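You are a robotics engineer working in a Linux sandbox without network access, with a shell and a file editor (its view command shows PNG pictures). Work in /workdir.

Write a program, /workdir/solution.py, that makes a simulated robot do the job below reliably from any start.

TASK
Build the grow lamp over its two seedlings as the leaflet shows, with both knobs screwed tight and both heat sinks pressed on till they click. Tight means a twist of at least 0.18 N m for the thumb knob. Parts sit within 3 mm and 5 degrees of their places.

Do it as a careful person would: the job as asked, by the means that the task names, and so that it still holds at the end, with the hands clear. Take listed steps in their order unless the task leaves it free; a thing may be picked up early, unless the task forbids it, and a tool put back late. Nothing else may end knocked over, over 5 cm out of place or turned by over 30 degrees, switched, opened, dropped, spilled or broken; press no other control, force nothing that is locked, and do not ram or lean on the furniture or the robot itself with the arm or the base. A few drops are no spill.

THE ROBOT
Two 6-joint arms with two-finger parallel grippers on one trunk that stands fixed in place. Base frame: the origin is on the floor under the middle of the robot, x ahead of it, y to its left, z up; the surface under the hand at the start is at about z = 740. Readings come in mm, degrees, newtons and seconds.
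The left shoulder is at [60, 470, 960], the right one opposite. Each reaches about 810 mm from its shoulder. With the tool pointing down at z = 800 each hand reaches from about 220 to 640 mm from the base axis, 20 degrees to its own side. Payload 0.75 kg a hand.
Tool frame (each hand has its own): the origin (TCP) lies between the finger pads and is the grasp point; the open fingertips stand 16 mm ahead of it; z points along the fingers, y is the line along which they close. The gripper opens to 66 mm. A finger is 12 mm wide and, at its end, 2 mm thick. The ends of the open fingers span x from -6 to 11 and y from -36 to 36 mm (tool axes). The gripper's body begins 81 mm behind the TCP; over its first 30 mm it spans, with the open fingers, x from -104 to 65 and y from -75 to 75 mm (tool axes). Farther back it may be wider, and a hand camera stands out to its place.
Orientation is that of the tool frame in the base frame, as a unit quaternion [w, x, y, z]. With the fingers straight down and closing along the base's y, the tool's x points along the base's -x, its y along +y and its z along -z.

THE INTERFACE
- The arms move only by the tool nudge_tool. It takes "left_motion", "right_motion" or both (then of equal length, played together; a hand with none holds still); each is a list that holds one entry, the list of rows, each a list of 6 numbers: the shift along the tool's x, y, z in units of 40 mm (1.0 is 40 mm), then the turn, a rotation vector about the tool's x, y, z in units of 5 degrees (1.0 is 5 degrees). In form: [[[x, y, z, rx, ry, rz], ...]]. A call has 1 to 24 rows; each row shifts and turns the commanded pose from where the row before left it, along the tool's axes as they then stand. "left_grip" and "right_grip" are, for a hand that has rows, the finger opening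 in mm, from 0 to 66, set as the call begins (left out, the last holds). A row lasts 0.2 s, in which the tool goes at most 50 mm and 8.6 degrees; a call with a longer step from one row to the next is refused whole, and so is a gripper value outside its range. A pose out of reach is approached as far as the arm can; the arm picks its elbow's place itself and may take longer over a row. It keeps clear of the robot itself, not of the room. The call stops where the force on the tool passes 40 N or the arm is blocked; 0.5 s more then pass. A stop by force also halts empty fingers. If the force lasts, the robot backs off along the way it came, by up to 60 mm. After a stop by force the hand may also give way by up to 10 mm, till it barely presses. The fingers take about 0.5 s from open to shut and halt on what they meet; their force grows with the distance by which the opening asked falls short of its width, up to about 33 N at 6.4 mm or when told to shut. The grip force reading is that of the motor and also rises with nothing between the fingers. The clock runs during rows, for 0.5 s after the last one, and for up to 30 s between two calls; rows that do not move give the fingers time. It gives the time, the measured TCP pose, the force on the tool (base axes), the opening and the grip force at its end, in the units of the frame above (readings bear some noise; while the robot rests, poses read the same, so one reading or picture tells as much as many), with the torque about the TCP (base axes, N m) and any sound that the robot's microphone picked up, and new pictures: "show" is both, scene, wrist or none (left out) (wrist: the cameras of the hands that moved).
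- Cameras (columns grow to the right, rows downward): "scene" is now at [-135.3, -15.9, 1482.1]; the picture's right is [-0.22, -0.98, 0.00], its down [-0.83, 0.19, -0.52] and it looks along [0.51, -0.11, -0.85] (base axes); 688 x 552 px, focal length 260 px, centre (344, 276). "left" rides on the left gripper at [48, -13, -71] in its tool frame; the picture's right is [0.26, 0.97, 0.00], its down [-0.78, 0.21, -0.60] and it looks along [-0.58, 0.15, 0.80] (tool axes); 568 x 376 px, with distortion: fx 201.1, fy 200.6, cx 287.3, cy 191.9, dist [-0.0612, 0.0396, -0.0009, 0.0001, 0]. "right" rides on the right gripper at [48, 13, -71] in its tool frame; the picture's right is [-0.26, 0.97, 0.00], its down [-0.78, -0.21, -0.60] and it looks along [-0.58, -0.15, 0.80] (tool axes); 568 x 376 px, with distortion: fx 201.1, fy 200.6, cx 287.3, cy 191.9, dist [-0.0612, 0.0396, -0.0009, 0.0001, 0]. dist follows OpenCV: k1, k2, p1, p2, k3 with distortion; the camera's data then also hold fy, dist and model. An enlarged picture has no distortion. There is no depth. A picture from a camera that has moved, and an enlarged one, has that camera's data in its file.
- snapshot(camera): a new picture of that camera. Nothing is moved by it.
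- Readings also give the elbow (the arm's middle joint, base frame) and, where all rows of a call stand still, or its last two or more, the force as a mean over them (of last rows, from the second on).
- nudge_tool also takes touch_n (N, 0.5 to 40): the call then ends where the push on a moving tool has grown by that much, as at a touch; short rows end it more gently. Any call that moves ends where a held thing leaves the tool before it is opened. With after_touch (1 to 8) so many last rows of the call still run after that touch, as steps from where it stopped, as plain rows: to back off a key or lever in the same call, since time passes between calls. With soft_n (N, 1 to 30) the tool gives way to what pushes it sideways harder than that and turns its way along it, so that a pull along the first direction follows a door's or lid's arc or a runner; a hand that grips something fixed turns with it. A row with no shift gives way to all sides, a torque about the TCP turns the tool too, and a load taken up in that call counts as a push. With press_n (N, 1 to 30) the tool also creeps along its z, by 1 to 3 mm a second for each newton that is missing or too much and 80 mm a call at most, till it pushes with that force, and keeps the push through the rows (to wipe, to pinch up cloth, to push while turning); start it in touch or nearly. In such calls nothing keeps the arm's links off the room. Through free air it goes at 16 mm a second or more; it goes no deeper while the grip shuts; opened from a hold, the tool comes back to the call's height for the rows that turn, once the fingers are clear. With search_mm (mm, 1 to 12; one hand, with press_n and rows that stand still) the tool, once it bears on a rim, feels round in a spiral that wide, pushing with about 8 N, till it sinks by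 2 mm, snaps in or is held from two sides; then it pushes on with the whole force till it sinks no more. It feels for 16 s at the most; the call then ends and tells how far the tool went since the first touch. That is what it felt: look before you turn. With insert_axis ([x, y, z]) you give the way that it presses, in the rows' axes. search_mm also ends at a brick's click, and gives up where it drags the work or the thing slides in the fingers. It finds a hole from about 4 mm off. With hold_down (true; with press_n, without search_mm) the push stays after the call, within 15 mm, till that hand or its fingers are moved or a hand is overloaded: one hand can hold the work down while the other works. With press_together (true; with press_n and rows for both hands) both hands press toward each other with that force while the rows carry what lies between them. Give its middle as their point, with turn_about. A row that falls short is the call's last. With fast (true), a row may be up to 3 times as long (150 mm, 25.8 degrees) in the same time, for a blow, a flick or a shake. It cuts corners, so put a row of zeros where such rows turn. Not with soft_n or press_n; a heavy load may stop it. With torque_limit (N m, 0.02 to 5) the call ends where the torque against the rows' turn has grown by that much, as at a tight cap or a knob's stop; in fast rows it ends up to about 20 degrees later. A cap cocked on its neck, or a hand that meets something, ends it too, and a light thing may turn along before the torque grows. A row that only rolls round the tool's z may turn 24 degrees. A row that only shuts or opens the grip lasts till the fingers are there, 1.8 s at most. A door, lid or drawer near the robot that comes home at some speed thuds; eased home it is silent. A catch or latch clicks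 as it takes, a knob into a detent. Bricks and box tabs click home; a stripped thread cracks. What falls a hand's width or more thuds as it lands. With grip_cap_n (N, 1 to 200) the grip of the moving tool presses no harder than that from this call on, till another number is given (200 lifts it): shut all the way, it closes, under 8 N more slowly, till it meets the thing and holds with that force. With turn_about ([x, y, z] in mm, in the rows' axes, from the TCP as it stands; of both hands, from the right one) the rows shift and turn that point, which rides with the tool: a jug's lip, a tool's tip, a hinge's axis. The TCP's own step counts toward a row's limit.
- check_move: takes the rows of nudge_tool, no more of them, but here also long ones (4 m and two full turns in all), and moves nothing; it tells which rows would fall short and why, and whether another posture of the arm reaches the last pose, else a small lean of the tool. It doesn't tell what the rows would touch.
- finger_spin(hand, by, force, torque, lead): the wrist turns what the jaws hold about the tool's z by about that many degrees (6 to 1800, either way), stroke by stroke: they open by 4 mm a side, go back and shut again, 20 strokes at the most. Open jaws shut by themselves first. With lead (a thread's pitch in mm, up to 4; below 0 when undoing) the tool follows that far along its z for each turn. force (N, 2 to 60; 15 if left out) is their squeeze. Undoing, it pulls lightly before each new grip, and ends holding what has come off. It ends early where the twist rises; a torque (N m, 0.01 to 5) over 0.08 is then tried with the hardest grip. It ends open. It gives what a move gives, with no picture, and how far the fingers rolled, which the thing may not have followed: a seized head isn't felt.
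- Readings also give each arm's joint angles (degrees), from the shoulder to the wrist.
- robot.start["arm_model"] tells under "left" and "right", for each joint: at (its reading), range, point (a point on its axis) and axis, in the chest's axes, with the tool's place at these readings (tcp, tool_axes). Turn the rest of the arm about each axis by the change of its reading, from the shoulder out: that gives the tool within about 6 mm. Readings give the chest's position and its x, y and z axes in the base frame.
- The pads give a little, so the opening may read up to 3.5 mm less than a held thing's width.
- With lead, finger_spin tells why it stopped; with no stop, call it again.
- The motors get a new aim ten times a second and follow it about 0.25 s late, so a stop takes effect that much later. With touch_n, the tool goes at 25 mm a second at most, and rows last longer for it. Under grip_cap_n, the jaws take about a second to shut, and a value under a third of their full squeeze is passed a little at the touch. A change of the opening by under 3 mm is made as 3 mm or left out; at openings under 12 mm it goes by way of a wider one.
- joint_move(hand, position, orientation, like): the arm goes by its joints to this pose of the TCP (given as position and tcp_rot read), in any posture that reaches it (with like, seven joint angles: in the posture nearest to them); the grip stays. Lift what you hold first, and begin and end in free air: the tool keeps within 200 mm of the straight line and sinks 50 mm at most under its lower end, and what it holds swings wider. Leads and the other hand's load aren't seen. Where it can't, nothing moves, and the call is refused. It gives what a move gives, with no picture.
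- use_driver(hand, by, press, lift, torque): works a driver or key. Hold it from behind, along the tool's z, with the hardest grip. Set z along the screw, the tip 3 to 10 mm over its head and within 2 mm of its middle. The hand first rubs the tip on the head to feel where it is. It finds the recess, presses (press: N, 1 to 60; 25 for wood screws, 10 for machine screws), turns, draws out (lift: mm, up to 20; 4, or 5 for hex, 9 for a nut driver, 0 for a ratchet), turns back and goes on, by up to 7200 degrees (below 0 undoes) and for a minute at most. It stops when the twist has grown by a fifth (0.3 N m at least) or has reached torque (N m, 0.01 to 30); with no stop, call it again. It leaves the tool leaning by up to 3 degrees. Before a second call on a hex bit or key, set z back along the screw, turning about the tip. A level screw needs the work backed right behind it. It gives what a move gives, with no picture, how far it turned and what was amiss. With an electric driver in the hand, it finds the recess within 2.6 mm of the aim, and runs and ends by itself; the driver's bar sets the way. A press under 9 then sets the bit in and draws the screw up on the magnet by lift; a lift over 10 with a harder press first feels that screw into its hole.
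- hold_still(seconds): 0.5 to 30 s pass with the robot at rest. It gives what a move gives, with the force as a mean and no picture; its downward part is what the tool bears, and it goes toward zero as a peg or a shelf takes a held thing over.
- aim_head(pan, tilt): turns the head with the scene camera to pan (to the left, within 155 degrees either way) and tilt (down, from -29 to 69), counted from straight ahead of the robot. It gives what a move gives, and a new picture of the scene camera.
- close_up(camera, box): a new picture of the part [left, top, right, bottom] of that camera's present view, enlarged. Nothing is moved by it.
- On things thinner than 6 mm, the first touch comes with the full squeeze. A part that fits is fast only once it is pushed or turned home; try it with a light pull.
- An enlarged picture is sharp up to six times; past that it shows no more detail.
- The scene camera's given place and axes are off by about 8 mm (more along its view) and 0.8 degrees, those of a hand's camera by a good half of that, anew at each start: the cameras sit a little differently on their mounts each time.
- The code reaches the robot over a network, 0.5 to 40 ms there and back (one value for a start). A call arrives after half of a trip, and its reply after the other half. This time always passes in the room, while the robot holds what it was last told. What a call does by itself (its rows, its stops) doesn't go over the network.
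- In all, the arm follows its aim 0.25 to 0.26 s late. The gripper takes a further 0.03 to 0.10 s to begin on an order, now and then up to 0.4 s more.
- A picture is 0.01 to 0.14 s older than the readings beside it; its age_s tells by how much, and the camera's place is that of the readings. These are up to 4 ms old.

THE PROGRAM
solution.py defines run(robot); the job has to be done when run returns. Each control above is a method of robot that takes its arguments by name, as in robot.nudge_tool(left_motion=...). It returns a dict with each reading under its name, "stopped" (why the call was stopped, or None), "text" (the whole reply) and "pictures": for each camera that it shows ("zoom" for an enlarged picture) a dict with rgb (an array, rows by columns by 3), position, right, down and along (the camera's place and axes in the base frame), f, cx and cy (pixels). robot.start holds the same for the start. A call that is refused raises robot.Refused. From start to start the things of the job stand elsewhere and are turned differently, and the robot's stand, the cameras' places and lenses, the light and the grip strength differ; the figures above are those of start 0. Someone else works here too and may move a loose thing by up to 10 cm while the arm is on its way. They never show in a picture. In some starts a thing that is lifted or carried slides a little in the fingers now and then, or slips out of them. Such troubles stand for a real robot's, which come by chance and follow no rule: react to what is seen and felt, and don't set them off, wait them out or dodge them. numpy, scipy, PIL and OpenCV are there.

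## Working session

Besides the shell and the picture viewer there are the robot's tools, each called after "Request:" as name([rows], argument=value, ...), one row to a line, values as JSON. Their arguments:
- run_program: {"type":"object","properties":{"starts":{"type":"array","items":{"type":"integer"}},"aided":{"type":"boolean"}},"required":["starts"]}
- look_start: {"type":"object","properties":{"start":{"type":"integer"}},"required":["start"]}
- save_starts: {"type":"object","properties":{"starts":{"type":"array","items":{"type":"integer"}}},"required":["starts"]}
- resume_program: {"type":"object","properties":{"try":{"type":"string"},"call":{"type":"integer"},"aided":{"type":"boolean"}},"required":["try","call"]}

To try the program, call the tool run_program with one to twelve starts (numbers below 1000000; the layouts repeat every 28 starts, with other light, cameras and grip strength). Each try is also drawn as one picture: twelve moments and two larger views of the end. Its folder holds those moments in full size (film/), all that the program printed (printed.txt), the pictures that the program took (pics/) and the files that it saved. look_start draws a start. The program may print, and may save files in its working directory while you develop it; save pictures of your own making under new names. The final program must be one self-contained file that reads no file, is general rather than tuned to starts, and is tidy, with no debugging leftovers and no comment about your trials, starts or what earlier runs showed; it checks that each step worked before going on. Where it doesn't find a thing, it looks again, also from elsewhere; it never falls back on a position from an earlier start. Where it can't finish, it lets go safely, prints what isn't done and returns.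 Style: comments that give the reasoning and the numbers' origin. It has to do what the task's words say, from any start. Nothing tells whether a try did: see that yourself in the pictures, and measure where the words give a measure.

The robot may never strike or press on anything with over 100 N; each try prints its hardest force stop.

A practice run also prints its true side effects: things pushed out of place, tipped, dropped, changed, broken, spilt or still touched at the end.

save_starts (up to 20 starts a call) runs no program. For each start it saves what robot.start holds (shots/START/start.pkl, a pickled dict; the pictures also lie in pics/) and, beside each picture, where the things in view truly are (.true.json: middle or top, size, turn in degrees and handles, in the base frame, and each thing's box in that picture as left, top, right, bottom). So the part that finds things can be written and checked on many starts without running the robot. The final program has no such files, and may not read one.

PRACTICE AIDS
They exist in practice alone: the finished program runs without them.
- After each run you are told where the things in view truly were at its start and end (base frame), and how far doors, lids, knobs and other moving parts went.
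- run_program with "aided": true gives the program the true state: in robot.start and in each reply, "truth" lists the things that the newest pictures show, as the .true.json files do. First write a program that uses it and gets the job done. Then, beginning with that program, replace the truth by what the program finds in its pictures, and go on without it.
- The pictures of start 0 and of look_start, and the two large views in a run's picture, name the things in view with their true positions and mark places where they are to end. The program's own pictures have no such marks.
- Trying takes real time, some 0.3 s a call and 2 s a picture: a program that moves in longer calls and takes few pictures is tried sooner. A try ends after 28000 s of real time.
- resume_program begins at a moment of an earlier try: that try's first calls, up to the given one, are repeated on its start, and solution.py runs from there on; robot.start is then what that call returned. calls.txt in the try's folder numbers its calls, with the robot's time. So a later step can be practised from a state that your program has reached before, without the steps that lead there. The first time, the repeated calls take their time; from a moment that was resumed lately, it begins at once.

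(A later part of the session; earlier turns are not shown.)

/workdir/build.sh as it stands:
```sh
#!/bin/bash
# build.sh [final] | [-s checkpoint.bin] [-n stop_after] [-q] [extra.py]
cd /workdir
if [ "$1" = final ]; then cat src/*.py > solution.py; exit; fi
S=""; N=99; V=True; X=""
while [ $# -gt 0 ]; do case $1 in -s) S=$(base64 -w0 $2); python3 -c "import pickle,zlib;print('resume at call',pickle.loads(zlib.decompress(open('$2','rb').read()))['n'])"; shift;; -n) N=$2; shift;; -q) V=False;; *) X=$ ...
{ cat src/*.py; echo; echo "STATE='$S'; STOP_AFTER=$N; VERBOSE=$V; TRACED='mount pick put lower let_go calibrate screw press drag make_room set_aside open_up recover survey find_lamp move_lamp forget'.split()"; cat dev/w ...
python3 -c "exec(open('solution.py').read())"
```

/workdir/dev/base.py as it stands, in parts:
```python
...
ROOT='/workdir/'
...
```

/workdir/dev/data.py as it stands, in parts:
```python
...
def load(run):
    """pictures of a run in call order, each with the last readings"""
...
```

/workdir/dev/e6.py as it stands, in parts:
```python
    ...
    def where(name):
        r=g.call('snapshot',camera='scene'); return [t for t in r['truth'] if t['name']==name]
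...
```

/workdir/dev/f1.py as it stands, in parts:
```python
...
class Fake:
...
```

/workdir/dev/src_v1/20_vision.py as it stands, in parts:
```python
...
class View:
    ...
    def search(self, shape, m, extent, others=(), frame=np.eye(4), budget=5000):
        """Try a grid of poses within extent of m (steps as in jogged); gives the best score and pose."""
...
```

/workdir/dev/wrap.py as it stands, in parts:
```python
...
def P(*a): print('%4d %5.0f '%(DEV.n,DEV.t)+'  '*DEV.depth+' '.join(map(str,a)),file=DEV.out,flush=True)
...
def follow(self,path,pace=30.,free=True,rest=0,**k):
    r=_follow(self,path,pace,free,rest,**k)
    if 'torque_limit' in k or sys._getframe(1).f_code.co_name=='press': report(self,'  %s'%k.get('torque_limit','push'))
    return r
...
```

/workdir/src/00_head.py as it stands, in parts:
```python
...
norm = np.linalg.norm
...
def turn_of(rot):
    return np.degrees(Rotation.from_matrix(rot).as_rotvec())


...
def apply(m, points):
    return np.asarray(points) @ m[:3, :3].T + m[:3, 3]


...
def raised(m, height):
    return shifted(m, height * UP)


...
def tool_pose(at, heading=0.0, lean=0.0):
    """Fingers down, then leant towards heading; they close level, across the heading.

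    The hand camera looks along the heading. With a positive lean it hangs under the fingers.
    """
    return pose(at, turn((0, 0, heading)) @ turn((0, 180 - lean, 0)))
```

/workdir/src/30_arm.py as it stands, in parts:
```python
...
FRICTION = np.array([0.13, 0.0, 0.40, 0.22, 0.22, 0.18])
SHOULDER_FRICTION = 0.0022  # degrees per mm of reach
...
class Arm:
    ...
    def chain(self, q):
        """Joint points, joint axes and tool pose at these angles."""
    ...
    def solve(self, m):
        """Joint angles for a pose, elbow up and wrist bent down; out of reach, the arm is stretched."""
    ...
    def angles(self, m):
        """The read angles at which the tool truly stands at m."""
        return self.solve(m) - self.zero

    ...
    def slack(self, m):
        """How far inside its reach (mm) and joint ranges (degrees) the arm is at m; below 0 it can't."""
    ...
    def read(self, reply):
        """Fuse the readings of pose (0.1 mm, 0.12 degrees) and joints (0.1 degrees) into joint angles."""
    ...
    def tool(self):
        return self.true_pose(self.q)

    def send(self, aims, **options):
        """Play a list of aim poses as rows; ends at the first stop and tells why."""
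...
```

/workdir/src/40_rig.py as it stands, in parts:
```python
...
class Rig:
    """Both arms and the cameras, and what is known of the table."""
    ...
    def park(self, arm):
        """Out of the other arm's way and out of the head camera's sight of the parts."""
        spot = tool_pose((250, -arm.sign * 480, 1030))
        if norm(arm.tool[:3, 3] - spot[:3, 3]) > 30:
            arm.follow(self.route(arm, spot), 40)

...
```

```bash
cd /workdir && cut -c11-140 runs/021_start0/out.txt
```

```text
 zero q  0.15 -0.04 -0.57 -0.02  0.39  0.45 | -0.87  0.99  3.30 F [-13.5, -13.8, -5.6]
 zero q  0.14 -0.04 -0.59 -0.02  0.38  0.51 | -0.77  0.99  3.40 F [-13.1, -12.6, -6.0]
 zero q  0.12 -0.01 -0.64 -0.02  0.42  0.51 | -0.66  0.90  3.41 F [-12.8, -11.8, -6.2]
 zero q  0.12 -0.02 -0.65 -0.02  0.41  0.50 | -0.57  0.89  3.50 F [-11.1, -10.9, -4.8]
 zero q  0.11 -0.01 -0.66 -0.02  0.40  0.50 | -0.47  0.89  3.50 F [-10.9, -11.1, -5.4]
 zero q  0.10  0.02 -0.72 -0.02  0.43  0.50 | -0.37  0.90  3.51 F [-10.4, -10.9, -4.8]
 zero q  0.10  0.05 -0.79 -0.02  0.49  0.50 | -0.37  0.89  3.60 F [-10.1, -10.0, -3.4]
 zero q  0.10  0.05 -0.80 -0.03  0.48  0.49 | -0.28  0.89  3.60 F [-9.5, -8.6, -2.7]
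 zero q  0.09  0.06 -0.81 -0.03  0.47  0.49 | -0.18  0.88  3.60 F [-8.9, -8.3, -3.0]
 zero q  0.09  0.09 -0.86 -0.03  0.50  0.49 | -0.17  0.89  3.60 F [-9.0, -7.6, -3.4]
 zero q  0.10  0.09 -0.84 -0.03  0.51  0.49 | -0.27  0.90  3.51 F [-8.6, -7.8, -3.7]
 zero q  0.10  0.09 -0.84 -0.03  0.51  0.49 | -0.27  0.90  3.51 F [-7.7, -8.5, -2.7]
 zero q  0.09  0.09 -0.85 -0.03  0.50  0.49 | -0.17  0.89  3.51 F [-7.4, -6.5, -3.3]
 zero q  0.09  0.11 -0.88 -0.03  0.52  0.49 | -0.17  0.90  3.50 F [-7.6, -6.7, -3.4]
 zero q  0.07  0.15 -0.94 -0.01  0.55  0.43 | -0.05  0.90  3.40 F [-6.8, -5.7, -2.0]
 zero q  0.07  0.15 -0.94 -0.01  0.55  0.43 | -0.05  0.90  3.40 F [-5.7, -7.0, -1.5]
 zero q  0.06  0.16 -0.93 -0.01  0.54  0.42 |  0.05  0.80  3.30 F [-5.7, -6.3, -2.3]
 zero q  0.06  0.16 -0.93 -0.01  0.54  0.42 |  0.05  0.80  3.30 F [-6.5, -6.1, -1.6]
 zero q  0.06  0.17 -0.93 -0.01  0.54  0.42 |  0.05  0.80  3.21 F [-5.7, -5.6, -1.7]
 zero q  0.05  0.17 -0.94 -0.01  0.53  0.42 |  0.15  0.80  3.21 F [-6.2, -6.3, -2.3]
 zero q  0.05  0.18 -0.93 -0.01  0.53  0.42 |  0.15  0.80  3.11 F [-5.2, -5.1, -2.3]
 zero q  0.05  0.18 -0.93 -0.01  0.53  0.42 |  0.15  0.80  3.11 F [-5.4, -5.4, -1.1]
 zero q  0.05  0.21 -0.96 -0.01  0.54  0.42 |  0.25  0.80  3.00 F [-4.3, -4.2, -1.3]
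 zero q  0.05  0.24 -0.98 -0.01  0.50  0.42 |  0.34  0.99  2.80 F [-4.8, -4.9, -2.2]
 hold q  0.05  0.29 -1.07 -0.01  0.57  0.42 |  0.34  0.99  2.71 F [-4.5, -4.1, -1.0]
 hold q  0.04  0.31 -1.08  0.00  0.57  0.41 |  0.42  0.98  2.60 F [-3.8, -4.0, -0.8]
 hold q  0.03  0.32 -1.06  0.00  0.58  0.41 |  0.43  0.88  2.41 F [-3.4, -3.8, -1.1]
 hold q  0.03  0.34 -1.07 -0.00  0.56  0.41 |  0.52  0.88  2.31 F [-4.2, -3.6, 0.2]
 hold q  0.01  0.36 -1.09 -0.00  0.58  0.40 |  0.63  0.79  2.20 F [-3.6, -3.7, -1.0]
 hold q  0.01  0.38 -1.08 -0.00  0.58  0.40 |  0.63  0.79  2.00 F [-3.1, -3.2, 0.2]
 updown q  0.04  0.39 -1.29 -0.00  0.76  0.09 |  0.42  0.88  3.00 F [5.5, 6.5, 5.6]
 updown q  0.03  0.40 -1.35 -0.02  0.70  0.09 |  0.73  1.09  3.21 F [5.4, 5.4, 5.1]
 updown q  0.00  0.47 -1.16 -0.04  0.63  0.07 |  0.83  0.69  1.50 F [6.4, 5.1, 4.4]
 updown q -0.01  0.48 -1.24 -0.01  0.63  0.07 |  1.03  0.80  1.90 F [6.4, 5.7, 4.9]
 updown q -0.01  0.48 -1.37 -0.01  0.71  0.01 |  1.03  0.89  2.50 F [4.3, 5.0, 5.9]
 updown q -0.00  0.49 -1.28 -0.01  0.67  0.01 |  0.93  0.89  2.01 F [6.3, 6.2, 5.6]
 updown q  0.02  0.50 -1.05 -0.03  0.52  0.02 |  0.83  0.89  0.70 F [5.9, 5.7, 4.8]
 updown q  0.01  0.53 -1.21 -0.01  0.55  0.02 |  1.01  1.15  1.30 F [6.0, 5.7, 4.7]
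 updown q -0.01  0.59 -1.11  0.01  0.56  0.01 |  0.92  0.87  0.20 F [7.0, 6.6, 4.9]
 updown q -0.01  0.60 -1.19 -0.01  0.56  0.01 |  1.13  0.97  0.50 F [6.1, 6.3, 4.6]
 updown q -0.02  0.55 -0.90  0.02  0.50  0.01 |  0.73  0.57 -0.51 F [6.8, 7.5, 5.7]
 updown q -0.01  0.56 -1.48 -0.01  0.83  0.01 |  1.03  0.77  2.39 F [4.7, 4.8, 4.6]
 updown q -0.04  0.56 -0.60  0.05  0.38  0.00 |  0.53  0.28 -2.20 F [8.1, 8.2, 4.8]
 updown q -0.07  0.58 -0.91  0.01  0.45 -0.01 |  1.22  0.38 -0.80 F [7.4, 6.5, 5.2]
 updown q -0.07  0.58 -1.15  0.09  0.62 -0.01 |  1.03  0.59  0.50 F [7.4, 6.6, 4.5]
 updown q -0.08  0.61 -1.74  0.10  0.92 -0.01 |  1.43  0.89  3.21 F [6.2, 5.6, 4.7]
 updown q -0.07  0.62 -1.16  0.09  0.58 -0.01 |  1.22  0.68  0.11 F [6.7, 6.7, 4.0]
 updown q -0.07  0.63 -1.27  0.09  0.67 -0.01 |  1.22  0.68  0.61 F [7.1, 7.5, 4.2]
 updown q -0.06  0.64 -0.98  0.07  0.47 -0.01 |  1.12  0.67 -1.00 F [7.0, 6.9, 5.5]
 updown q -0.06  0.64 -0.90  0.09  0.54 -0.01 |  0.81  0.37 -1.39 F [8.6, 8.0, 5.0]
 updown q -0.06  0.66 -0.98  0.09  0.56 -0.01 |  0.91  0.47 -1.20 F [7.4, 6.5, 4.7]
 updown q -0.08  0.63 -1.15  0.11  0.69 -0.01 |  0.93  0.39  0.01 F [7.2, 7.2, 6.0]
 updown q -0.09  0.63 -0.92  0.11  0.50 -0.01 |  1.04  0.40 -1.19 F [7.1, 7.4, 5.0]
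 updown q -0.08  0.61 -0.82  0.08  0.46 -0.01 |  0.93  0.29 -1.50 F [7.9, 7.4, 5.3]
 zero12 q -0.06  0.60 -0.66  0.09  0.39 -0.01 |  0.73  0.29 -2.19 F [5.0, 6.1, 4.1]
 zero12 q -0.06  0.58 -0.53  0.09  0.32 -0.01 |  0.64  0.20 -2.69 F [5.2, 4.4, 3.2]
 zero12 q -0.05  0.59 -0.48  0.09  0.25 -0.00 |  0.63  0.39 -3.09 F [4.4, 2.6, 2.2]
 zero12 q -0.05  0.61 -0.48  0.06  0.28 -0.00 |  0.62  0.28 -3.30 F [2.2, 2.0, 2.3]
 zero12 q -0.04  0.62 -0.46  0.07  0.29  0.00 |  0.53  0.28 -3.40 F [1.2, 2.0, 1.8]
 zero12 q -0.04  0.58 -0.37  0.07  0.21 -0.00 |  0.53  0.28 -3.50 F [1.1, 1.4, 1.7]
 zero12 q -0.04  0.58 -0.37  0.07  0.21 -0.00 |  0.53  0.28 -3.60 F [1.2, 0.7, 0.4]
 zero12 q -0.04  0.58 -0.37  0.07  0.21 -0.00 |  0.53  0.28 -3.60 F [0.8, 0.8, 0.8]
 cpu 0
```

```bash
cd /workdir && cat > dev/id3.py <<'EOF'
exec(open('/workdir/dev/sid.py').read().split("if __name__")[0])
run='021_start0'
L=pickle.load(open(ROOT+'runs/%s/log.pkl'%run,'rb')); g=Rig(Fake(0)); a=g.arms[0]
rows=[]
for i in range(26,60):
    n,k,r,st=L[i]; q,aim=st[0]
    raw=np.delete(np.array(r['right_joint angles']),2); w,x,y,z=r['right_tcp_rot']; R=Rotation.from_quat([x,y,z,w]).as_matrix()
    m=a.chain(raw)[2]
    e=turn_of(m[:3,:3].T@R); dp=r['right_position']-m[:3,3]
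    print(i,raw,r['right_tcp_rot'],r['right_position'],'rot res',e,'pos res',dp,'dq',(q-a.solve(aim))[[1,2,4]],r['right_elbow'])
EOF
python3 dev/id3.py | cut -c1-230
```

```text
26 [ 44.9  42.1  37.5   0.2 100.7   0.2] [-0.002, -0.38, 0.925, 0.001] [441.5, -88.5, 996.9] rot res [ 0.   -0.13  0.07] pos res [-0.29  0.08  0.17] dq [ 0.29 -1.07  0.57] [233.9, -296.9, 1143.1]
27 [ 44.9  42.1  37.5   0.2 100.7   0.2] [-0.003, -0.38, 0.925, 0.001] [441.6, -88.5, 996.8] rot res [-0.04 -0.03  0.07] pos res [-0.19  0.08  0.07] dq [ 0.31 -1.08  0.57] [233.9, -296.9, 1143.1]
28 [ 44.9  42.1  37.5   0.2 100.7   0.2] [-0.003, -0.38, 0.925, 0.001] [441.6, -88.6, 996.6] rot res [-0.04 -0.03  0.07] pos res [-0.19 -0.02 -0.13] dq [ 0.32 -1.06  0.58] [233.9, -296.9, 1143.1]
29 [ 44.9  42.1  37.5   0.2 100.7   0.2] [-0.003, -0.38, 0.925, 0.001] [441.7, -88.6, 996.5] rot res [-0.04 -0.03  0.07] pos res [-0.09 -0.02 -0.23] dq [ 0.34 -1.07  0.56] [234.1, -297.2, 1141.9]
30 [ 44.9  42.2  37.5   0.2 100.7   0.2] [-0.003, -0.38, 0.925, 0.001] [441.8, -88.7, 996.4] rot res [-0.04 -0.13  0.07] pos res [-0.03 -0.17  0.62] dq [ 0.36 -1.09  0.58] [234.1, -297.2, 1141.9]
31 [ 44.9  42.2  37.5   0.2 100.7   0.2] [-0.003, -0.38, 0.925, 0.001] [441.8, -88.7, 996.2] rot res [-0.04 -0.13  0.07] pos res [-0.03 -0.17  0.42] dq [ 0.38 -1.08  0.58] [234.1, -297.2, 1141.9]
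32 [ 44.9  42.2  37.3   0.2 100.9  -0.1] [-0.003, -0.383, 0.924, 0.001] [441.6, -88.6, 997.2] rot res [-0.04 -0.13  0.01] pos res [-0.1   0.06  0.39] dq [ 0.39 -1.29  0.76] [234.1, -297.2, 1141.9]
33 [ 44.9  42.2  37.2   0.2 100.8  -0.1] [-0.002, -0.383, 0.924, 0.001] [441.9, -88.4, 997.4] rot res [ 0.   -0.03  0.01] pos res [-0.22 -0.16  0.07] dq [ 0.4  -1.35  0.7 ] [234.1, -297.2, 1141.9]
34 [ 44.9  42.3  37.4   0.2 100.7  -0.1] [-0.004, -0.383, 0.924, 0.0] [442.0, -88.8, 995.7] rot res [0.02 0.02 0.01] pos res [-0.06 -0.49  0.34] dq [ 0.47 -1.16  0.63] [234.1, -297.2, 1141.9]
35 [ 44.9  42.3  37.3   0.2 100.7  -0.1] [-0.003, -0.383, 0.924, 0.001] [442.2, -88.7, 996.1] rot res [-0.04 -0.03  0.01] pos res [-0.04 -0.57  0.23] dq [ 0.48 -1.24  0.63] [234.0, -295.9, 1142.1]
36 [ 44.9  42.3  37.2   0.2 100.8  -0.2] [-0.003, -0.383, 0.924, 0.001] [442.2, -88.6, 996.7] rot res [-0.04 -0.03  0.11] pos res [ 0.03 -0.41  0.32] dq [ 0.48 -1.37  0.71] [234.0, -295.9, 1142.1]
37 [ 44.9  42.3  37.3   0.2 100.8  -0.2] [-0.003, -0.383, 0.924, 0.001] [442.1, -88.6, 996.2] rot res [-0.04 -0.13  0.11] pos res [ 0.11 -0.23  0.33] dq [ 0.49 -1.28  0.67] [234.0, -295.9, 1142.1]
38 [ 44.9  42.3  37.5   0.2 100.6  -0.2] [-0.004, -0.383, 0.924, 0.0] [442.0, -88.6, 994.9] rot res [0.02 0.02 0.11] pos res [-0.12 -0.36  0.06] dq [ 0.5  -1.05  0.52] [234.0, -295.9, 1142.1]
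39 [ 44.8  42.3  37.4   0.2 100.7  -0.2] [-0.004, -0.383, 0.924, 0.0] [442.2, -88.3, 995.5] rot res [0.02 0.02 0.01] pos res [-0.52  0.67  0.14] dq [ 0.53 -1.21  0.55] [234.0, -295.9, 1142.1]
40 [ 44.8  42.4  37.5   0.2 100.7  -0.2] [-0.005, -0.383, 0.924, 0.0] [442.1, -88.6, 994.4] rot res [-0.02 -0.07  0.01] pos res [-0.48  0.51  0.5 ] dq [ 0.59 -1.11  0.56] [234.0, -295.9, 1142.1]
41 [ 44.8  42.4  37.4   0.2 100.7  -0.2] [-0.004, -0.383, 0.924, 0.0] [442.3, -88.5, 994.7] rot res [ 0.02 -0.08  0.01] pos res [-0.47  0.43  0.29] dq [ 0.6  -1.19  0.56] [235.0, -295.9, 1141.9]
42 [ 44.8  42.4  37.7   0.2 100.6  -0.2] [-0.006, -0.383, 0.924, 0.0] [441.9, -88.9, 993.7] rot res [-0.06 -0.06  0.01] pos res [-0.56  0.33  0.83] dq [ 0.55 -0.9   0.5 ] [235.0, -295.9, 1141.9]
43 [ 44.8  42.4  37.1   0.2 100.9  -0.2] [-0.004, -0.383, 0.924, 0.0] [442.2, -88.7, 996.6] rot res [0.02 0.02 0.01] pos res [-0.61  0.19  0.64] dq [ 0.56 -1.48  0.83] [234.9, -296.1, 1140.8]
44 [ 44.8  42.4  38.    0.3 100.5  -0.2] [-0.007, -0.383, 0.924, -0.001] [441.7, -89.2, 992.0] rot res [ 0.1  -0.11  0.02] pos res [-0.22  0.09  0.66] dq [ 0.56 -0.6   0.38] [234.9, -296.1, 1140.8]
45 [ 44.8  42.4  37.7   0.3 100.6  -0.2] [-0.005, -0.383, 0.924, -0.001] [442.4, -89.1, 993.4] rot res [ 0.18 -0.13  0.03] pos res [ 0.18 -0.11  0.53] dq [ 0.58 -0.91  0.45] [234.9, -296.1, 1140.8]
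46 [ 44.8  42.4  37.4   0.3 100.7  -0.2] [-0.005, -0.383, 0.924, 0.001] [442.2, -88.9, 994.7] rot res [-0.03 -0.01  0.03] pos res [-0.32 -0.21  0.29] dq [ 0.58 -1.15  0.62] [234.9, -296.1, 1140.8]
47 [ 44.8  42.4  36.8   0.3 101.   -0.2] [-0.003, -0.383, 0.924, 0.002] [442.6, -88.6, 997.4] rot res [-0.05  0.03  0.03] pos res [-0.26 -0.24 -0.1 ] dq [ 0.61 -1.74  0.92] [234.9, -296.1, 1140.8]
48 [ 44.8  42.4  37.4   0.3 100.7  -0.2] [-0.005, -0.383, 0.924, 0.001] [442.4, -88.8, 994.3] rot res [-0.03 -0.01  0.03] pos res [-0.12 -0.11 -0.11] dq [ 0.62 -1.16  0.58] [234.9, -296.1, 1140.8]
49 [ 44.8  42.4  37.3   0.3 100.8  -0.2] [-0.005, -0.383, 0.924, 0.001] [442.4, -88.8, 994.8] rot res [-0.03 -0.01  0.03] pos res [-0.06 -0.05 -0.13] dq [ 0.63 -1.27  0.67] [234.9, -296.1, 1140.8]
50 [ 44.8  42.4  37.6   0.3 100.6  -0.2] [-0.006, -0.383, 0.924, 0.0] [442.3, -88.8, 993.2] rot res [0.03 0.04 0.03] pos res [-0.11  0.   -0.19] dq [ 0.64 -0.98  0.47] [234.9, -296.1, 1140.8]
51 [ 44.8  42.4  37.7   0.3 100.7  -0.2] [-0.007, -0.383, 0.924, 0.0] [442.0, -89.1, 992.8] rot res [-0.01 -0.06  0.03] pos res [ 0.02  0.13 -0.08] dq [ 0.64 -0.9   0.54] [234.9, -296.1, 1140.8]
52 [ 44.8  42.4  37.6   0.3 100.7  -0.2] [-0.007, -0.383, 0.924, 0.0] [442.1, -89.0, 993.0] rot res [-0.01  0.04  0.03] pos res [-0.06  0.05 -0.39] dq [ 0.66 -0.98  0.56] [234.9, -296.1, 1140.8]
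53 [ 44.8  42.4  37.4   0.3 100.8  -0.2] [-0.006, -0.383, 0.924, 0.001] [442.1, -89.1, 994.2] rot res [-0.07 -0.01  0.03] pos res [-0.18 -0.17 -0.22] dq [ 0.63 -1.15  0.69] [234.9, -296.1, 1140.8]
54 [ 44.8  42.4  37.6   0.3 100.6  -0.2] [-0.006, -0.383, 0.924, 0.001] [442.2, -89.1, 993.0] rot res [-0.07 -0.01  0.03] pos res [-0.21 -0.3  -0.39] dq [ 0.63 -0.92  0.5 ] [234.9, -296.1, 1140.8]
55 [ 44.8  42.4  37.7   0.3 100.5  -0.2] [-0.007, -0.383, 0.924, 0.0] [442.1, -89.2, 992.7] rot res [-0.01  0.14  0.03] pos res [-0.37 -0.46 -0.17] dq [ 0.61 -0.82  0.46] [234.9, -296.1, 1140.8]
56 [ 44.8  42.4  37.9   0.3 100.5  -0.2] [-0.007, -0.383, 0.924, 0.0] [441.9, -89.2, 992.0] rot res [-0.01 -0.06  0.02] pos res [-0.2  -0.09  0.15] dq [ 0.6  -0.66  0.39] [234.9, -296.1, 1140.8]
57 [ 44.8  42.4  38.    0.3 100.4  -0.2] [-0.007, -0.383, 0.924, 0.0] [441.8, -89.3, 991.5] rot res [-0.01 -0.06  0.02] pos res [-0.36 -0.26  0.17] dq [ 0.58 -0.53  0.32] [234.9, -296.1, 1140.8]
58 [ 44.8  42.4  38.1   0.3 100.4  -0.2] [-0.007, -0.383, 0.924, 0.0] [441.8, -89.1, 991.1] rot res [-0.01 -0.16  0.02] pos res [-0.18  0.13  0.28] dq [ 0.59 -0.48  0.25] [234.9, -296.1, 1140.8]
59 [ 44.8  42.4  38.1   0.3 100.4  -0.2] [-0.008, -0.383, 0.924, -0.001] [441.8, -89.2, 990.9] rot res [ 0.05 -0.01  0.02] pos res [-0.18  0.03  0.08] dq [ 0.61 -0.48  0.28] [234.9, -296.1, 1140.8]
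```

```bash
cd /workdir && cat > dev/st1.py <<'EOF'
import sys,re,numpy as np
np.set_printoptions(precision=1,suppress=True,linewidth=200)
for run in sys.argv[1:]:
    cur=None
    for l in open('runs/%s/out.txt'%run):
        m=re.search(r'put (\w) ',l)
        k=re.search(r'pick \w ([a-z ]+)\[',l)
        if k: kind=k.group(1)
        m=re.search(r'lower (\w) (place|spot)\[(.*?)\]',l)
        if m:
            if cur: print(*cur)
            p=np.array(m.group(3).split(),float); s=np.array([60,-470 if m.group(1)=='R' else 470]); u=(p[:2]-s); r=np.linalg.norm(u); u/=r
            cur=[run[-6:],'%-8s'%kind[:8],m.group(2)[0],'r%d'%r]; continue
        if cur and re.search(r'let_go|screw|press|put |TROUBLE',l): print(*cur); cur=None
        m=re.search(r'(line|settle \d|stir [\d.]+).*?err \[(.*?)\]',l)
        if m and cur:
            e=np.array(m.group(2).split(),float); cur.append('%s(%.1f %.1f %.1f)'%({'l':'','s':m.group(1)[1]+m.group(1)[-1]}[m.group(1)[0]],e[:2]@u,e[0]*-u[1]+e[1]*u[0],e[2]))
EOF
python3 dev/st1.py 019_start0 019_start2 019_start3 019_start5 | cut -c1-200
```

```text
start0 saucer   p r579 (-1.0 1.2 -0.2) e3(-0.3 -0.1 -1.3) (-0.4 0.1 0.3) (0.5 0.4 2.2)
start0 pot      p r600 (-1.3 0.9 -2.7) e4(-3.5 -0.4 -1.7) (1.2 -0.5 1.2) (1.1 1.4 0.4)
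start0 pot      s r527 (-0.5 -0.2 -0.9) e3(-0.0 0.5 -1.2) (1.0 -0.4 1.5)
start0 pot      p r540 (0.9 0.0 2.7) e2(-0.0 -0.0 0.3) (-0.8 0.1 1.1) (-1.0 0.5 1.3)
start0 post     p r552 (-1.9 0.5 -4.7) e2(0.0 0.1 1.0) (-1.1 0.1 2.8) (-1.7 -0.1 -0.3) (-1.0 0.1 1.2)
start0 post     s r581 (-0.2 0.8 0.2) e1(0.2 0.0 -0.9) (2.7 0.5 2.8)
start0 post     p r497 (-1.9 1.0 -2.0) e4(-0.6 -0.3 -0.6) (1.8 0.4 1.1) (1.9 0.5 1.0) (2.2 0.6 2.1)
start0 bar      p r577 (-0.4 1.0 2.8) e4(-1.4 0.6 -0.9) (1.0 -0.4 1.2) (1.6 0.2 1.6) (1.9 0.8 2.6)
start0 knob     s r527 (-0.1 -0.7 -0.2) e4(-1.0 -0.2 0.8) (0.9 0.0 -1.4)
start0 knob     p r552 (0.5 -1.2 -0.8) e4(-1.1 -0.4 0.4) (-1.1 -0.5 3.1)
start0 knob     p r496 (-0.4 1.0 -0.2) e2(-0.3 0.2 -0.1) (0.6 -1.0 2.2)
start0 shade    p r618 (0.4 -0.4 0.9) e2(-0.1 0.1 -1.3) (0.4 -0.6 2.1) (0.1 0.4 0.9) (0.4 0.1 1.3)
start0 shade    p r541 (-0.3 -0.9 -0.4) e4(0.9 0.1 -0.6) (3.3 -0.8 4.1) t8(3.4 1.2 4.4) t5(3.6 -0.2 4.4) t3(3.2 0.6 4.3) (2.7 -0.1 0.7)
start0 shade    p r541 (0.1 0.3 -0.2) e1(-0.1 0.3 1.7) (-0.3 -0.0 1.1) (-0.1 -0.0 2.2) (0.1 -0.3 0.9)
start0 light mo p r600 (0.1 0.5 -1.1) e4(-1.3 0.7 0.2) (-0.4 -0.6 1.0) (-0.7 0.7 2.5)
start0 light mo p r541 (-1.1 -0.5 -2.0) e4(1.4 0.9 3.0) (0.9 0.0 0.0) (1.1 -0.3 2.3)
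start0 heat sin p r619 (-0.0 0.6 -0.8) e4(1.1 -0.7 -0.4) (-0.1 0.6 0.5) (0.7 0.0 3.0)
start0 heat sin p r542 (-1.2 1.2 -0.8) e3(0.2 -0.1 -0.7) (-0.2 -0.4 0.1) (1.6 -1.6 2.9)
start2 saucer   p r589 (0.5 -0.6 1.0) e2(0.3 -0.4 -0.7) (0.1 -0.7 0.9) (0.1 -0.2 2.2)
start2 pot      p r580 (-0.1 -1.0 1.4) e4(-1.1 1.7 -1.5) (-1.3 -0.6 -0.2) (-1.3 -1.1 0.2)
start2 pot      p r661 (1.0 0.3 0.8) e4(-0.5 -0.2 -0.9) (-1.0 0.9 0.0) (0.2 0.7 0.3)
start2 heat sin s r527 (0.9 -1.8 1.0) e1(-0.2 -0.3 -0.2) (0.8 -0.6 1.7)
start2 post     p r533 (0.4 0.5 1.7) e4(-0.2 -0.4 -0.4) (0.6 -0.6 3.4) (1.3 0.3 3.8) (1.4 0.3 3.7)
start2 post     s r557 (-1.0 1.2 -1.8) e1(-0.2 -0.2 0.5) (1.0 -1.7 3.0)
start2 post     p r506 (-0.7 -0.1 -0.6) e4(-0.2 0.8 -0.7) (0.4 0.6 1.8) (0.3 0.8 -0.2) (0.6 0.3 1.3)
start2 bar      p r621 (-0.1 0.3 2.6) e4(-0.3 0.0 -0.8) (2.0 -0.0 5.8) t8(2.5 0.7 6.2) t5(3.1 0.9 6.2) t3(1.5 1.0 6.1) (-0.5 -0.1 -3.7)
start2 bar      p r621 (0.2 0.3 0.2) e4(0.1 0.2 1.7) (2.3 -0.9 6.4) t8(1.9 1.1 6.0) t5(2.2 0.1 6.1) t3(3.3 1.3 6.4) (-0.7 0.3 -3.6)
start2 bar      p r621 (0.2 1.5 1.5) e2(0.1 -0.0 1.1) (1.7 -1.3 6.3) t8(1.6 -0.8 6.5) t5(2.3 -0.0 6.2) t3(1.8 -0.5 6.4) (-1.6 -0.2 -4.8)
start2 bar      p r621 (-0.8 -0.6 -0.5) e4(-0.1 0.3 -1.2) (2.0 -0.9 6.2) t8(2.6 0.5 6.5) t5(2.5 1.0 5.8) t3(1.1 1.0 3.8) (0.3 0.6 0.4)
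start2 bar      p r621 (-0.2 0.4 0.8) e4(-0.3 -0.5 -1.4) (3.4 -0.3 6.4) t8(4.0 0.4 6.7) t5(3.1 -0.6 6.7) t3(4.4 -0.0 6.8) (0.4 0.4 -1.8)
start3 saucer   p r521 (-0.5 -0.6 -1.3) e4(0.2 1.2 0.6) (1.6 -0.7 4.8) t8(0.9 -0.0 2.3) (2.1 0.3 3.7)
start3 pot      p r492 (0.3 0.0 -1.4) e0(0.3 0.0 1.6) (-0.1 -0.4 0.4) (1.1 -0.7 1.5)
start3 pot      p r554 (0.9 1.3 0.4) e1(-0.0 0.2 0.6) (-1.6 -0.4 -2.2) (0.8 -0.8 1.3)
start3 post     p r460 (0.5 1.0 -0.3) e2(0.4 0.3 -0.0) (-1.0 -0.7 -0.7) (-1.0 -0.2 -0.6) (-0.7 0.0 1.4)
start3 post     p r598 (-0.5 1.3 -1.6) e2(-0.3 -0.3 -1.1) (-0.5 -0.5 1.4) (-2.2 -0.6 -0.5) (-2.2 -0.2 1.0)
start5 saucer   p r539 (-0.4 0.3 -0.2) e1(0.1 0.2 1.0) (2.2 -0.2 3.6) (1.8 -0.1 4.8) t8(2.0 -0.2 4.8) t5(2.2 -0.1 4.7) t3(1.7 -0.6 4.3)
start5 pot      p r580 (1.4 0.5 -0.5) e4(-1.8 -0.1 -0.6) (-1.0 1.3 -1.4) (-1.1 1.0 0.7)
start5 pot      p r504 (0.7 0.8 0.9) e4(1.6 -0.6 1.1) (0.1 0.2 1.5) (-0.3 0.1 1.3)
start5 post     p r573 (-2.1 -0.2 -3.6) e1(-0.4 -0.0 -0.5) (0.6 0.1 4.0) t8(-0.3 1.4 -1.2) (-0.7 1.0 -3.1) (-0.6 0.8 0.4)
start5 post     s r547 (-0.2 1.4 -0.3) e4(-1.7 0.3 0.4) (2.0 -1.0 1.8)
start5 post     p r459 (-0.7 -0.3 -0.4) e4(1.1 -0.8 -1.0) (-0.4 -0.3 -0.6) (-0.6 -0.1 -0.6) (-0.1 -0.2 1.9)
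```

```bash
cd /workdir && cat > dev/x_id.py <<'EOF'
def begin(g): pass
def checkpoint(g,tag): pass
def follow2(self,path,gain=.6,lag=0):
    start,before,aims=self.q,self.q,[]
    for i,q in enumerate(path):
        self.way=np.where(np.abs(q-before)>(.25 if i==0 else .02),np.sign(q-before),self.way)
        friction=FRICTION.copy(); friction[1]=SHOULDER_FRICTION*norm((self.chain(q)[0][3]-self.shoulder)[:2])
        aims.append(self.chain(q+self.bias+self.way*friction)[2]); before=q
    self.send(aims)
    self.bias+=gain*np.clip(before-self.q,-1,1)
def experiment(g):
    a=g.arms[0]; g.park(g.arms[1]); pt=np.array([0,0,35.]); R=[]
    f=lambda v:' '.join('%5.2f'%x for x in v)
    for at,h,lean in (((440,-90,960),45,0),((330,-120,1000),120,0),((470,0,960),10,20),((300,-40,890),20,0),((480,-160,940),-30,0),((420,30,930),80,10),((330,-250,900),0,0),((430,-60,1000),160,0)):
        m=tool_pose(at,h,lean); u=(m[:2,3]-a.shoulder[:2]); u/=norm(u)
        def err(goal):
            e=apply(a.tool,pt)-apply(goal,pt); return np.array([e[:2]@u,e[1]*u[0]-e[0]*u[1],e[2],turn_of(a.tool[:3,:3]@goal[:3,:3].T)[2]])
        a.follow([a.angles(raised(m,30))],30)
        q=a.angles(m); d=a.angles(raised(m,12))-q
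        top=np.where(d<0,-1,1)*np.maximum(np.abs(d),.4)
        P('pose',at,'slack %.0f'%a.slack(m),'d',f(d))
        for i in range(6):
            follow2(a,[q+top,q+top,q+.55*top,q+.2*top,q],gain=(.9,.6,.5,.4,.4,.4)[i]); e=err(m); s='it%d '%i+f(e)+' | dq '+f(a.q-q)
            if i>=2:
                a.send([a.chain(a.solve(a.aim)+(a.angles(raised(m,-z))-q))[2] for z in (2,4)]); s+=' | on '+f(err(raised(m,-4)))
            P(s)
EOF
./build.sh dev/x_id.py
```

```text
(no output)
```

Request:
run_program(starts=[0])

```text
start 0: the program ran to its end; ended at 144 s after 90 calls; force stops 0; side effects: none; picture: runs/022_start0/film.png
truly, at the start (base frame, mm): lamp base middle [445.0, -40.0, 759.0], turned -90.0 degrees; pot saucer middle [315.0, -71.0, 757.0], turned -102.0 degrees; lamp bar middle [556.0, -50.0, 747.0], turned -91.0 degrees; square post middle [537.0, 171.0, 832.0], turned -104.0 degrees; seedling pot middle [309.0, 104.0, 780.0], turned 62.0 degrees; lamp shade middle [663.0, -270.0, 762.0], turned -71.0 degrees; light module middle [365.0, 189.0, 749.0], turned 5.0 degrees; square post middle [601.0, 154.0, 832.0], turned -104.0 degrees; seedling pot middle [457.0, 178.0, 780.0], turned -167.0 degrees; lamp shade middle [366.0, -366.0, 762.0], turned 135.0 degrees; light module middle [293.0, -300.0, 749.0], turned 141.0 degrees; thumb knob middle [497.0, -312.0, 753.0], turned 81.0 degrees; heat sink middle [475.0, -232.0, 755.0], turned -110.0 degrees; thumb knob middle [558.0, -252.0, 753.0], turned 113.0 degrees; heat sink middle [340.0, -228.0, 755.0], turned 150.0 degrees; post holder middle [569.0, 163.0, 754.0], turned -104.0 degrees
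truly, at the end (base frame, mm): lamp base middle [445.0, -40.0, 759.0], turned -90.0 degrees; pot saucer middle [315.0, -71.0, 757.0], turned -102.0 degrees; lamp bar middle [556.0, -50.0, 747.0], turned -91.0 degrees; square post middle [537.0, 171.0, 832.0], turned -104.0 degrees; seedling pot middle [309.0, 104.0, 780.0], turned 62.0 degrees; lamp shade middle [663.0, -270.0, 762.0], turned -71.0 degrees; light module middle [365.0, 189.0, 749.0], turned 5.0 degrees; square post middle [601.0, 154.0, 832.0], turned -104.0 degrees; seedling pot middle [457.0, 178.0, 780.0], turned -167.0 degrees; lamp shade middle [366.0, -366.0, 762.0], turned 135.0 degrees; light module middle [293.0, -300.0, 749.0], turned 141.0 degrees; thumb knob middle [497.0, -312.0, 753.0], turned 81.0 degrees; heat sink middle [475.0, -232.0, 755.0], turned -110.0 degrees; thumb knob middle [558.0, -252.0, 753.0], turned 113.0 degrees; heat sink middle [340.0, -228.0, 755.0], turned 150.0 degrees; brown carton right bottom flap middle [335.0, 530.0, 744.0], turned to -0.0 degrees (shut 90.0, open 0.0)
truly, parts that move: brown carton right bottom flap turns from 90 (shut) to 0 (open) degrees: -0 at the start, -0 to -0 on the way, -0 at the end
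```

```bash
cd /workdir && cut -c11-140 runs/022_start0/out.txt
```

```text
 pose (440, -90, 960) slack 25 d  0.00  0.17 -2.59 -0.00  2.43 -0.00
 it0  0.42 -0.13 -2.40  0.08 | dq  0.02  0.34 -0.15 -0.09 -0.01 -0.06
 it1 -0.24 -0.23 -1.50  0.03 | dq -0.07 -0.10  0.47  0.09 -0.38 -0.10
 it2 -0.17  0.20  0.01  0.03 | dq  0.03 -0.10  0.17 -0.01 -0.11 -0.00 | on  0.43 -0.14  2.70 -0.22
 it3  0.09 -0.85  2.10 -0.23 | dq -0.14 -0.21 -0.03  0.10  0.04  0.10 | on -0.00 -0.78  2.80 -0.38
 it4 -0.37  0.21 -0.60  0.02 | dq  0.02 -0.06  0.22  0.00 -0.12 -0.00 | on -0.49  0.21  0.29 -0.08
 it5  0.61  0.49  4.30 -0.31 | dq  0.00 -0.14 -0.56  0.11  0.41  0.32 | on  0.10  0.22  2.30 -0.33
 pose (330, -120, 1000) slack 36 d  0.00 -0.20 -2.00 -0.00  2.20  0.00
 it0 -0.15  2.06  2.90  0.04 | dq  0.31 -0.34 -0.05 -0.09  0.08  0.28
 it1 -0.27  0.03 -0.10  0.06 | dq -0.12 -0.06  0.11  0.24 -0.06 -0.21
 it2 -0.17 -0.36  0.09  0.03 | dq -0.09  0.13 -0.21  0.09  0.28 -0.13 | on  0.13 -0.51  0.29  0.05
 it3  0.07  0.91 -0.60  0.12 | dq  0.01 -0.01  0.12  0.21 -0.16 -0.14 | on -0.07  0.64  0.80  0.12
 it4 -0.64  0.60 -1.50  0.17 | dq  0.24 -0.03  0.33 -0.31 -0.22  0.10 | on -0.47  0.24 -0.29  0.14
 it5  0.52 -0.00  1.30 -0.27 | dq -0.12  0.07 -0.35  0.22  0.27  0.14 | on  0.49 -0.28  0.40 -0.24
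 pose (470, 0, 960) slack -4 d  0.00  5.27 -12.83 -0.02  7.35 -1.77
 it0  0.69  0.58 -4.90  0.03 | dq  0.07  2.37 -3.80 -0.05  2.08 -0.47
 it1  2.10  0.26  0.94  0.06 | dq -0.04  0.72 -1.55  0.15  0.43 -0.18
 it2  1.94  0.15  1.87 -0.03 | dq -0.02  0.25 -0.76  0.05  0.00  0.03 | on  2.60  0.06  2.28 -0.07
 it3  0.04 -0.40  2.19  0.04 | dq -0.03 -1.34  2.28 -0.05 -1.45  0.28 | on  0.80 -0.15  2.20  0.04
 it4 -0.20  0.33 -0.49 -0.18 | dq -0.02 -0.75  1.57  0.13 -0.97  0.43 | on -0.05  0.33 -0.89 -0.25
 it5 -1.32 -0.41 -1.14 -0.11 | dq -0.04 -0.62  1.38  0.02 -0.56  0.22 | on -1.36 -0.24 -1.35 -0.18
 pose (300, -40, 890) slack 37 d  0.00 -0.74 -1.12  0.00  1.87  0.00
 it0  0.38 -1.05  3.20  0.08 | dq -0.01 -0.55  0.30 -0.26 -0.28 -0.00
 it1  0.95  0.35 -0.40  0.09 | dq  0.08  0.18 -0.24 -0.08  0.02  0.01
 it2  0.76 -0.13  0.69  0.06 | dq  0.08  0.17 -0.44 -0.21  0.35  0.08 | on  0.30 -0.38  0.50  0.05
 it3  0.27 -0.33  0.99  0.04 | dq -0.12 -0.02 -0.17  0.19  0.18 -0.23 | on -0.13 -0.52  0.30  0.03
 it4  0.59 -0.95  0.09  0.03 | dq -0.05 -0.01 -0.00 -0.14 -0.14 -0.04 | on -0.03 -0.71  0.09  0.04
 it5 -0.64 -0.15 -0.70 -0.01 | dq -0.05  0.03  0.10  0.08  0.01 -0.07 | on -0.87 -0.16  0.09 -0.07
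 pose (480, -160, 940) slack 32 d  0.00 -0.24 -1.88  0.00  2.12  0.00
 it0  0.12  0.46  0.19 -0.39 | dq -0.02 -0.10  0.14  0.15 -0.17  0.36
 it1 -0.01  0.61 -1.01  0.13 | dq  0.03 -0.08  0.34  0.09 -0.36 -0.11
 it2 -0.13  0.45 -0.51  0.11 | dq  0.00 -0.09  0.26  0.10 -0.24 -0.12 | on -0.36 -0.08 -0.40  0.15
 it3  0.27 -0.26  0.30  0.20 | dq -0.03 -0.05  0.04 -0.01 -0.10 -0.23 | on  0.14 -0.28  0.69  0.26
 it4  0.61 -0.47  0.60  0.04 | dq -0.05  0.24 -0.54  0.01  0.40 -0.09 | on  0.76 -0.95  0.60  0.06
 it5 -0.27 -0.20  0.39  0.03 | dq -0.05  0.13 -0.30  0.07  0.37 -0.09 | on  0.73 -0.19 -0.10  0.03
 pose (420, 30, 930) slack -10 d  0.00 -1.08  0.00  0.01  1.08  0.09
 it0 -3.65 -0.03 -7.38  0.13 | dq  0.12  0.11  1.00 -0.36 -0.36 -0.14
 it1 -3.81 -0.05 -12.18 -0.00 | dq -0.10 -0.40  2.97  0.21 -1.50 -0.16
 it2 -3.78 -0.44 -5.15  0.01 | dq -0.10 -1.71  4.26  0.11 -2.00 -0.24 | on -2.34 -0.28 -0.82  0.06
 it3 -4.64  0.44 -3.68 -0.13 | dq  0.11 -0.25  0.99 -0.21 -0.01  0.18 | on -3.82  0.26 -0.76 -0.12
 it4 -3.86  0.88 -2.34 -0.03 | dq  0.07 -0.85  2.00 -0.00 -0.69  0.05 | on -3.12  0.47 -2.55 -0.04
 it5 -4.15  0.05 -3.75 -0.06 | dq -0.05 -0.52  1.59  0.11 -0.44  0.01 | on -3.36  0.03 -3.76 -0.00
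 pose (330, -250, 900) slack 44 d  0.00 -1.13 -1.12  0.00  2.25 -0.00
 it0 13.36  0.93  9.09 -0.21 | dq  0.03  0.91 -3.22  0.20  1.63  0.14
 it1 12.25 -0.70 10.11 -0.19 | dq -0.18  0.15 -2.40  0.11  0.87 -0.04
 it2 10.11 -0.45  8.12 -0.09 | dq -0.11 -0.13 -1.60  0.07  0.19 -0.06 | on 11.08 -0.57  8.21 -0.10
 it3  6.94  0.14  5.49  0.14 | dq  0.10 -0.13 -1.03 -0.15  0.04  0.04 | on  6.94  0.14  5.69  0.14
 it4  4.02 -1.02  3.80  0.05 | dq -0.13 -0.16 -0.62 -0.06  0.11 -0.14 | on  4.61 -1.10  3.69 -0.07
 it5  3.62  0.30  1.90  0.01 | dq  0.10  0.16 -0.64 -0.09  0.10  0.13 | on  3.13  0.18  1.70  0.00
 pose (430, -60, 1000) slack -4 d  0.00  5.37 -12.94  0.00  7.57 -0.00
 it0 -1.91  0.40 -9.88  0.03 | dq  0.05  1.09 -0.12 -0.01  0.54  0.01
 it1 -1.32 -0.89 -1.00  0.01 | dq -0.07 -0.67  1.49 -0.05 -0.64 -0.10
 it2 -0.37 -0.19 -2.50  0.00 | dq  0.02  0.43 -0.34 -0.10  0.31 -0.01 | on -0.51 -0.20 -2.01  0.00
 it3 -0.52 -0.91 -0.81 -0.14 | dq  0.01  0.20 -0.23 -0.27  0.27  0.07 | on -0.12 -0.72 -0.60 -0.18
 it4  0.12 -0.01 -0.91  0.01 | dq  0.05  0.44 -0.66 -0.11  0.39 -0.00 | on -0.55 -0.40 -0.30 -0.07
 it5 -0.28  0.80 -0.70  0.16 | dq  0.07 -0.38  0.87  0.03 -0.49 -0.08 | on -0.23  0.72 -0.61  0.16
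 cpu 1
```

```bash
cd /workdir && grep -n "mount bar" -A32 runs/019_start5/out.txt | cut -c1-190; cat runs/019_start5/printed.txt | tail -20
```

```text
207: 191   296 mount bar place[433 -79 895]
208- 191   296   plan bar[569 -89 740] place[433 -79 895] -> (9.59,R,(0,30,0),place[433 -79 895],(0,30,0))
209- 191   296   pick R bar[569 -89 740] (0,30,0)
210- 193   302     fit#66 bar 0.91 [569.66 -90.24 740.63] yaw 94.2 tilt 0.1 d [-1.3 -1.   0.6  0.1  0.   0. ]
211- 194   303     line z777.5 err [-1.08 -0.16 -3.9 ] [-0.21  0.26 -0.08] F [6.3, 3.3, 2.4] 66.0
212- 194   303     settle 0 err [-1.08 -0.16 -1.9 ] [-0.21  0.26 -0.08]
213- 195   304     line z763.0 err [0.34 0.05 1.87] [-0.18  0.02  0.06] F [-15.9, -8.8, 4.8] 66.0
214- 197   306     settle 2 err [ 0.22 -0.04  0.2 ] [ 0.52  0.   -0.43]
215- 198   307     grip (0, 200, 4) 51.5 27.1
216- 199   309     line z789.3 err [-1.63 -2.99 -9.16] [-0.88  0.43  0.14] F [15.9, 8.8, -7.0] 51.5
217- 199   309   put R place[433 -79 895] (0,30,0)
218- 201   313     fit#67 bar 0.91 [ 380.91 -107.87  930.2 ] yaw 88.5 tilt 0.6 d [ 0.7 -0.2  0.6  0.1  0.  -0.1]
219- 202   313     fit#68 post 0.80 [436.6   35.3  754.11] yaw 89.3 tilt 0.3 d [-2.3  0.1 -1.6  0.   0.  -0. ]
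220- 203   313     fit#69 post 0.00 [ 431.76 -197.68  753.85] yaw 88.4 tilt 0.5 d [ 0.  0.  0. -0.  0.  0.]
221- 204   313     fit#70 post 0.00 [ 431.76 -197.68  753.85] yaw 88.4 tilt 0.5 d [ 0.  0.  0. -0.  0.  0.]
222- 204   313     find_lamp
223- 214   324     fit#71 bar 0.26 [383.58 -82.52 927.63] yaw 88.4 tilt 4.3 d [ 2.5  0.1 -2.   0.  -3.4 -0.2]
224- 214   324     fit#72 bar 0.92 [383.54 -79.13 920.29] yaw 88.5 tilt 1.2 d [-0.3 -0.  -9.3  0.1 -0.3 -0.1]
225- 215   324     fit#73 post 0.89 [437.19  37.98 753.61] yaw 89.2 tilt 0.3 d [ 2.7 -0.9 -0.5  0.1  0.  -0.1]
226- 216   324     fit#74 post 0.00 [ 431.76 -197.68  753.85] yaw 88.4 tilt 0.5 d [ 0.  0.  0. -0.  0.  0.]
227- 217   324     fit#75 post 0.00 [ 431.76 -197.68  753.85] yaw 88.4 tilt 0.5 d [ 0.  0.  0. -0.  0.  0.]
228- 217   324     find_lamp
229- 218   328       !! nudge_tool stopped in row 14 (right hand): the held thing left the tool; the commanded pose is now the measured one ['stopped in row 14 (right hand): the held thing l
230- 218   328       TROUBLE the bar slipped out of the fingers
231- 218   328   recover
232- 220   332     line z1073.0 err [ 0.17  0.17 -0.97] [ 0.35 -0.38  0.37] F [-4.0, -0.1, -4.5] 0.0
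233- 221   332     grip (52.0,) 52.1 0.1
234- 222   334     line z1069.4 err [-0.29 -2.64 -1.42] [-1.27 -0.15  0.14] F [-4.1, 0.2, -5.1] 52.1
235- 222   334     survey [ 278.89 -444.46 1006.71]
236- 231   339       stock#3 gone (knob[ 349 -415  740]) new (knob[ 362 -456  740]) missing (bar)
237- 233   344       fit#76 bar 0.35 [ 339.38 -366.04  740.  ] yaw 25.7 tilt 0.0 d [-3.2  0.7 -0.  -0.  -0.  -4.3]
238- 233   344       fit#77 bar 0.33 [ 440.83 -317.12  740.  ] yaw 25.7 tilt 0.0 d [ 4.  -4.8  0.  -0.  -0.  -4.3]
239- 233   344       fit#78 bar 0.43 [ 255.92 -406.29  740.  ] yaw 25.8 tilt 0.0 d [ 9.5  4.6 -0.  -0.   0.  -4.2]
Mishap: the bar slipped out of the fingers
Mishap: no loose bar is to be seen
Mishap: no loose bar is to be seen
Mishap: no grip reaches the bar
doubts [] fitted 6
FAILED Trouble('no grip reaches the bar')
```

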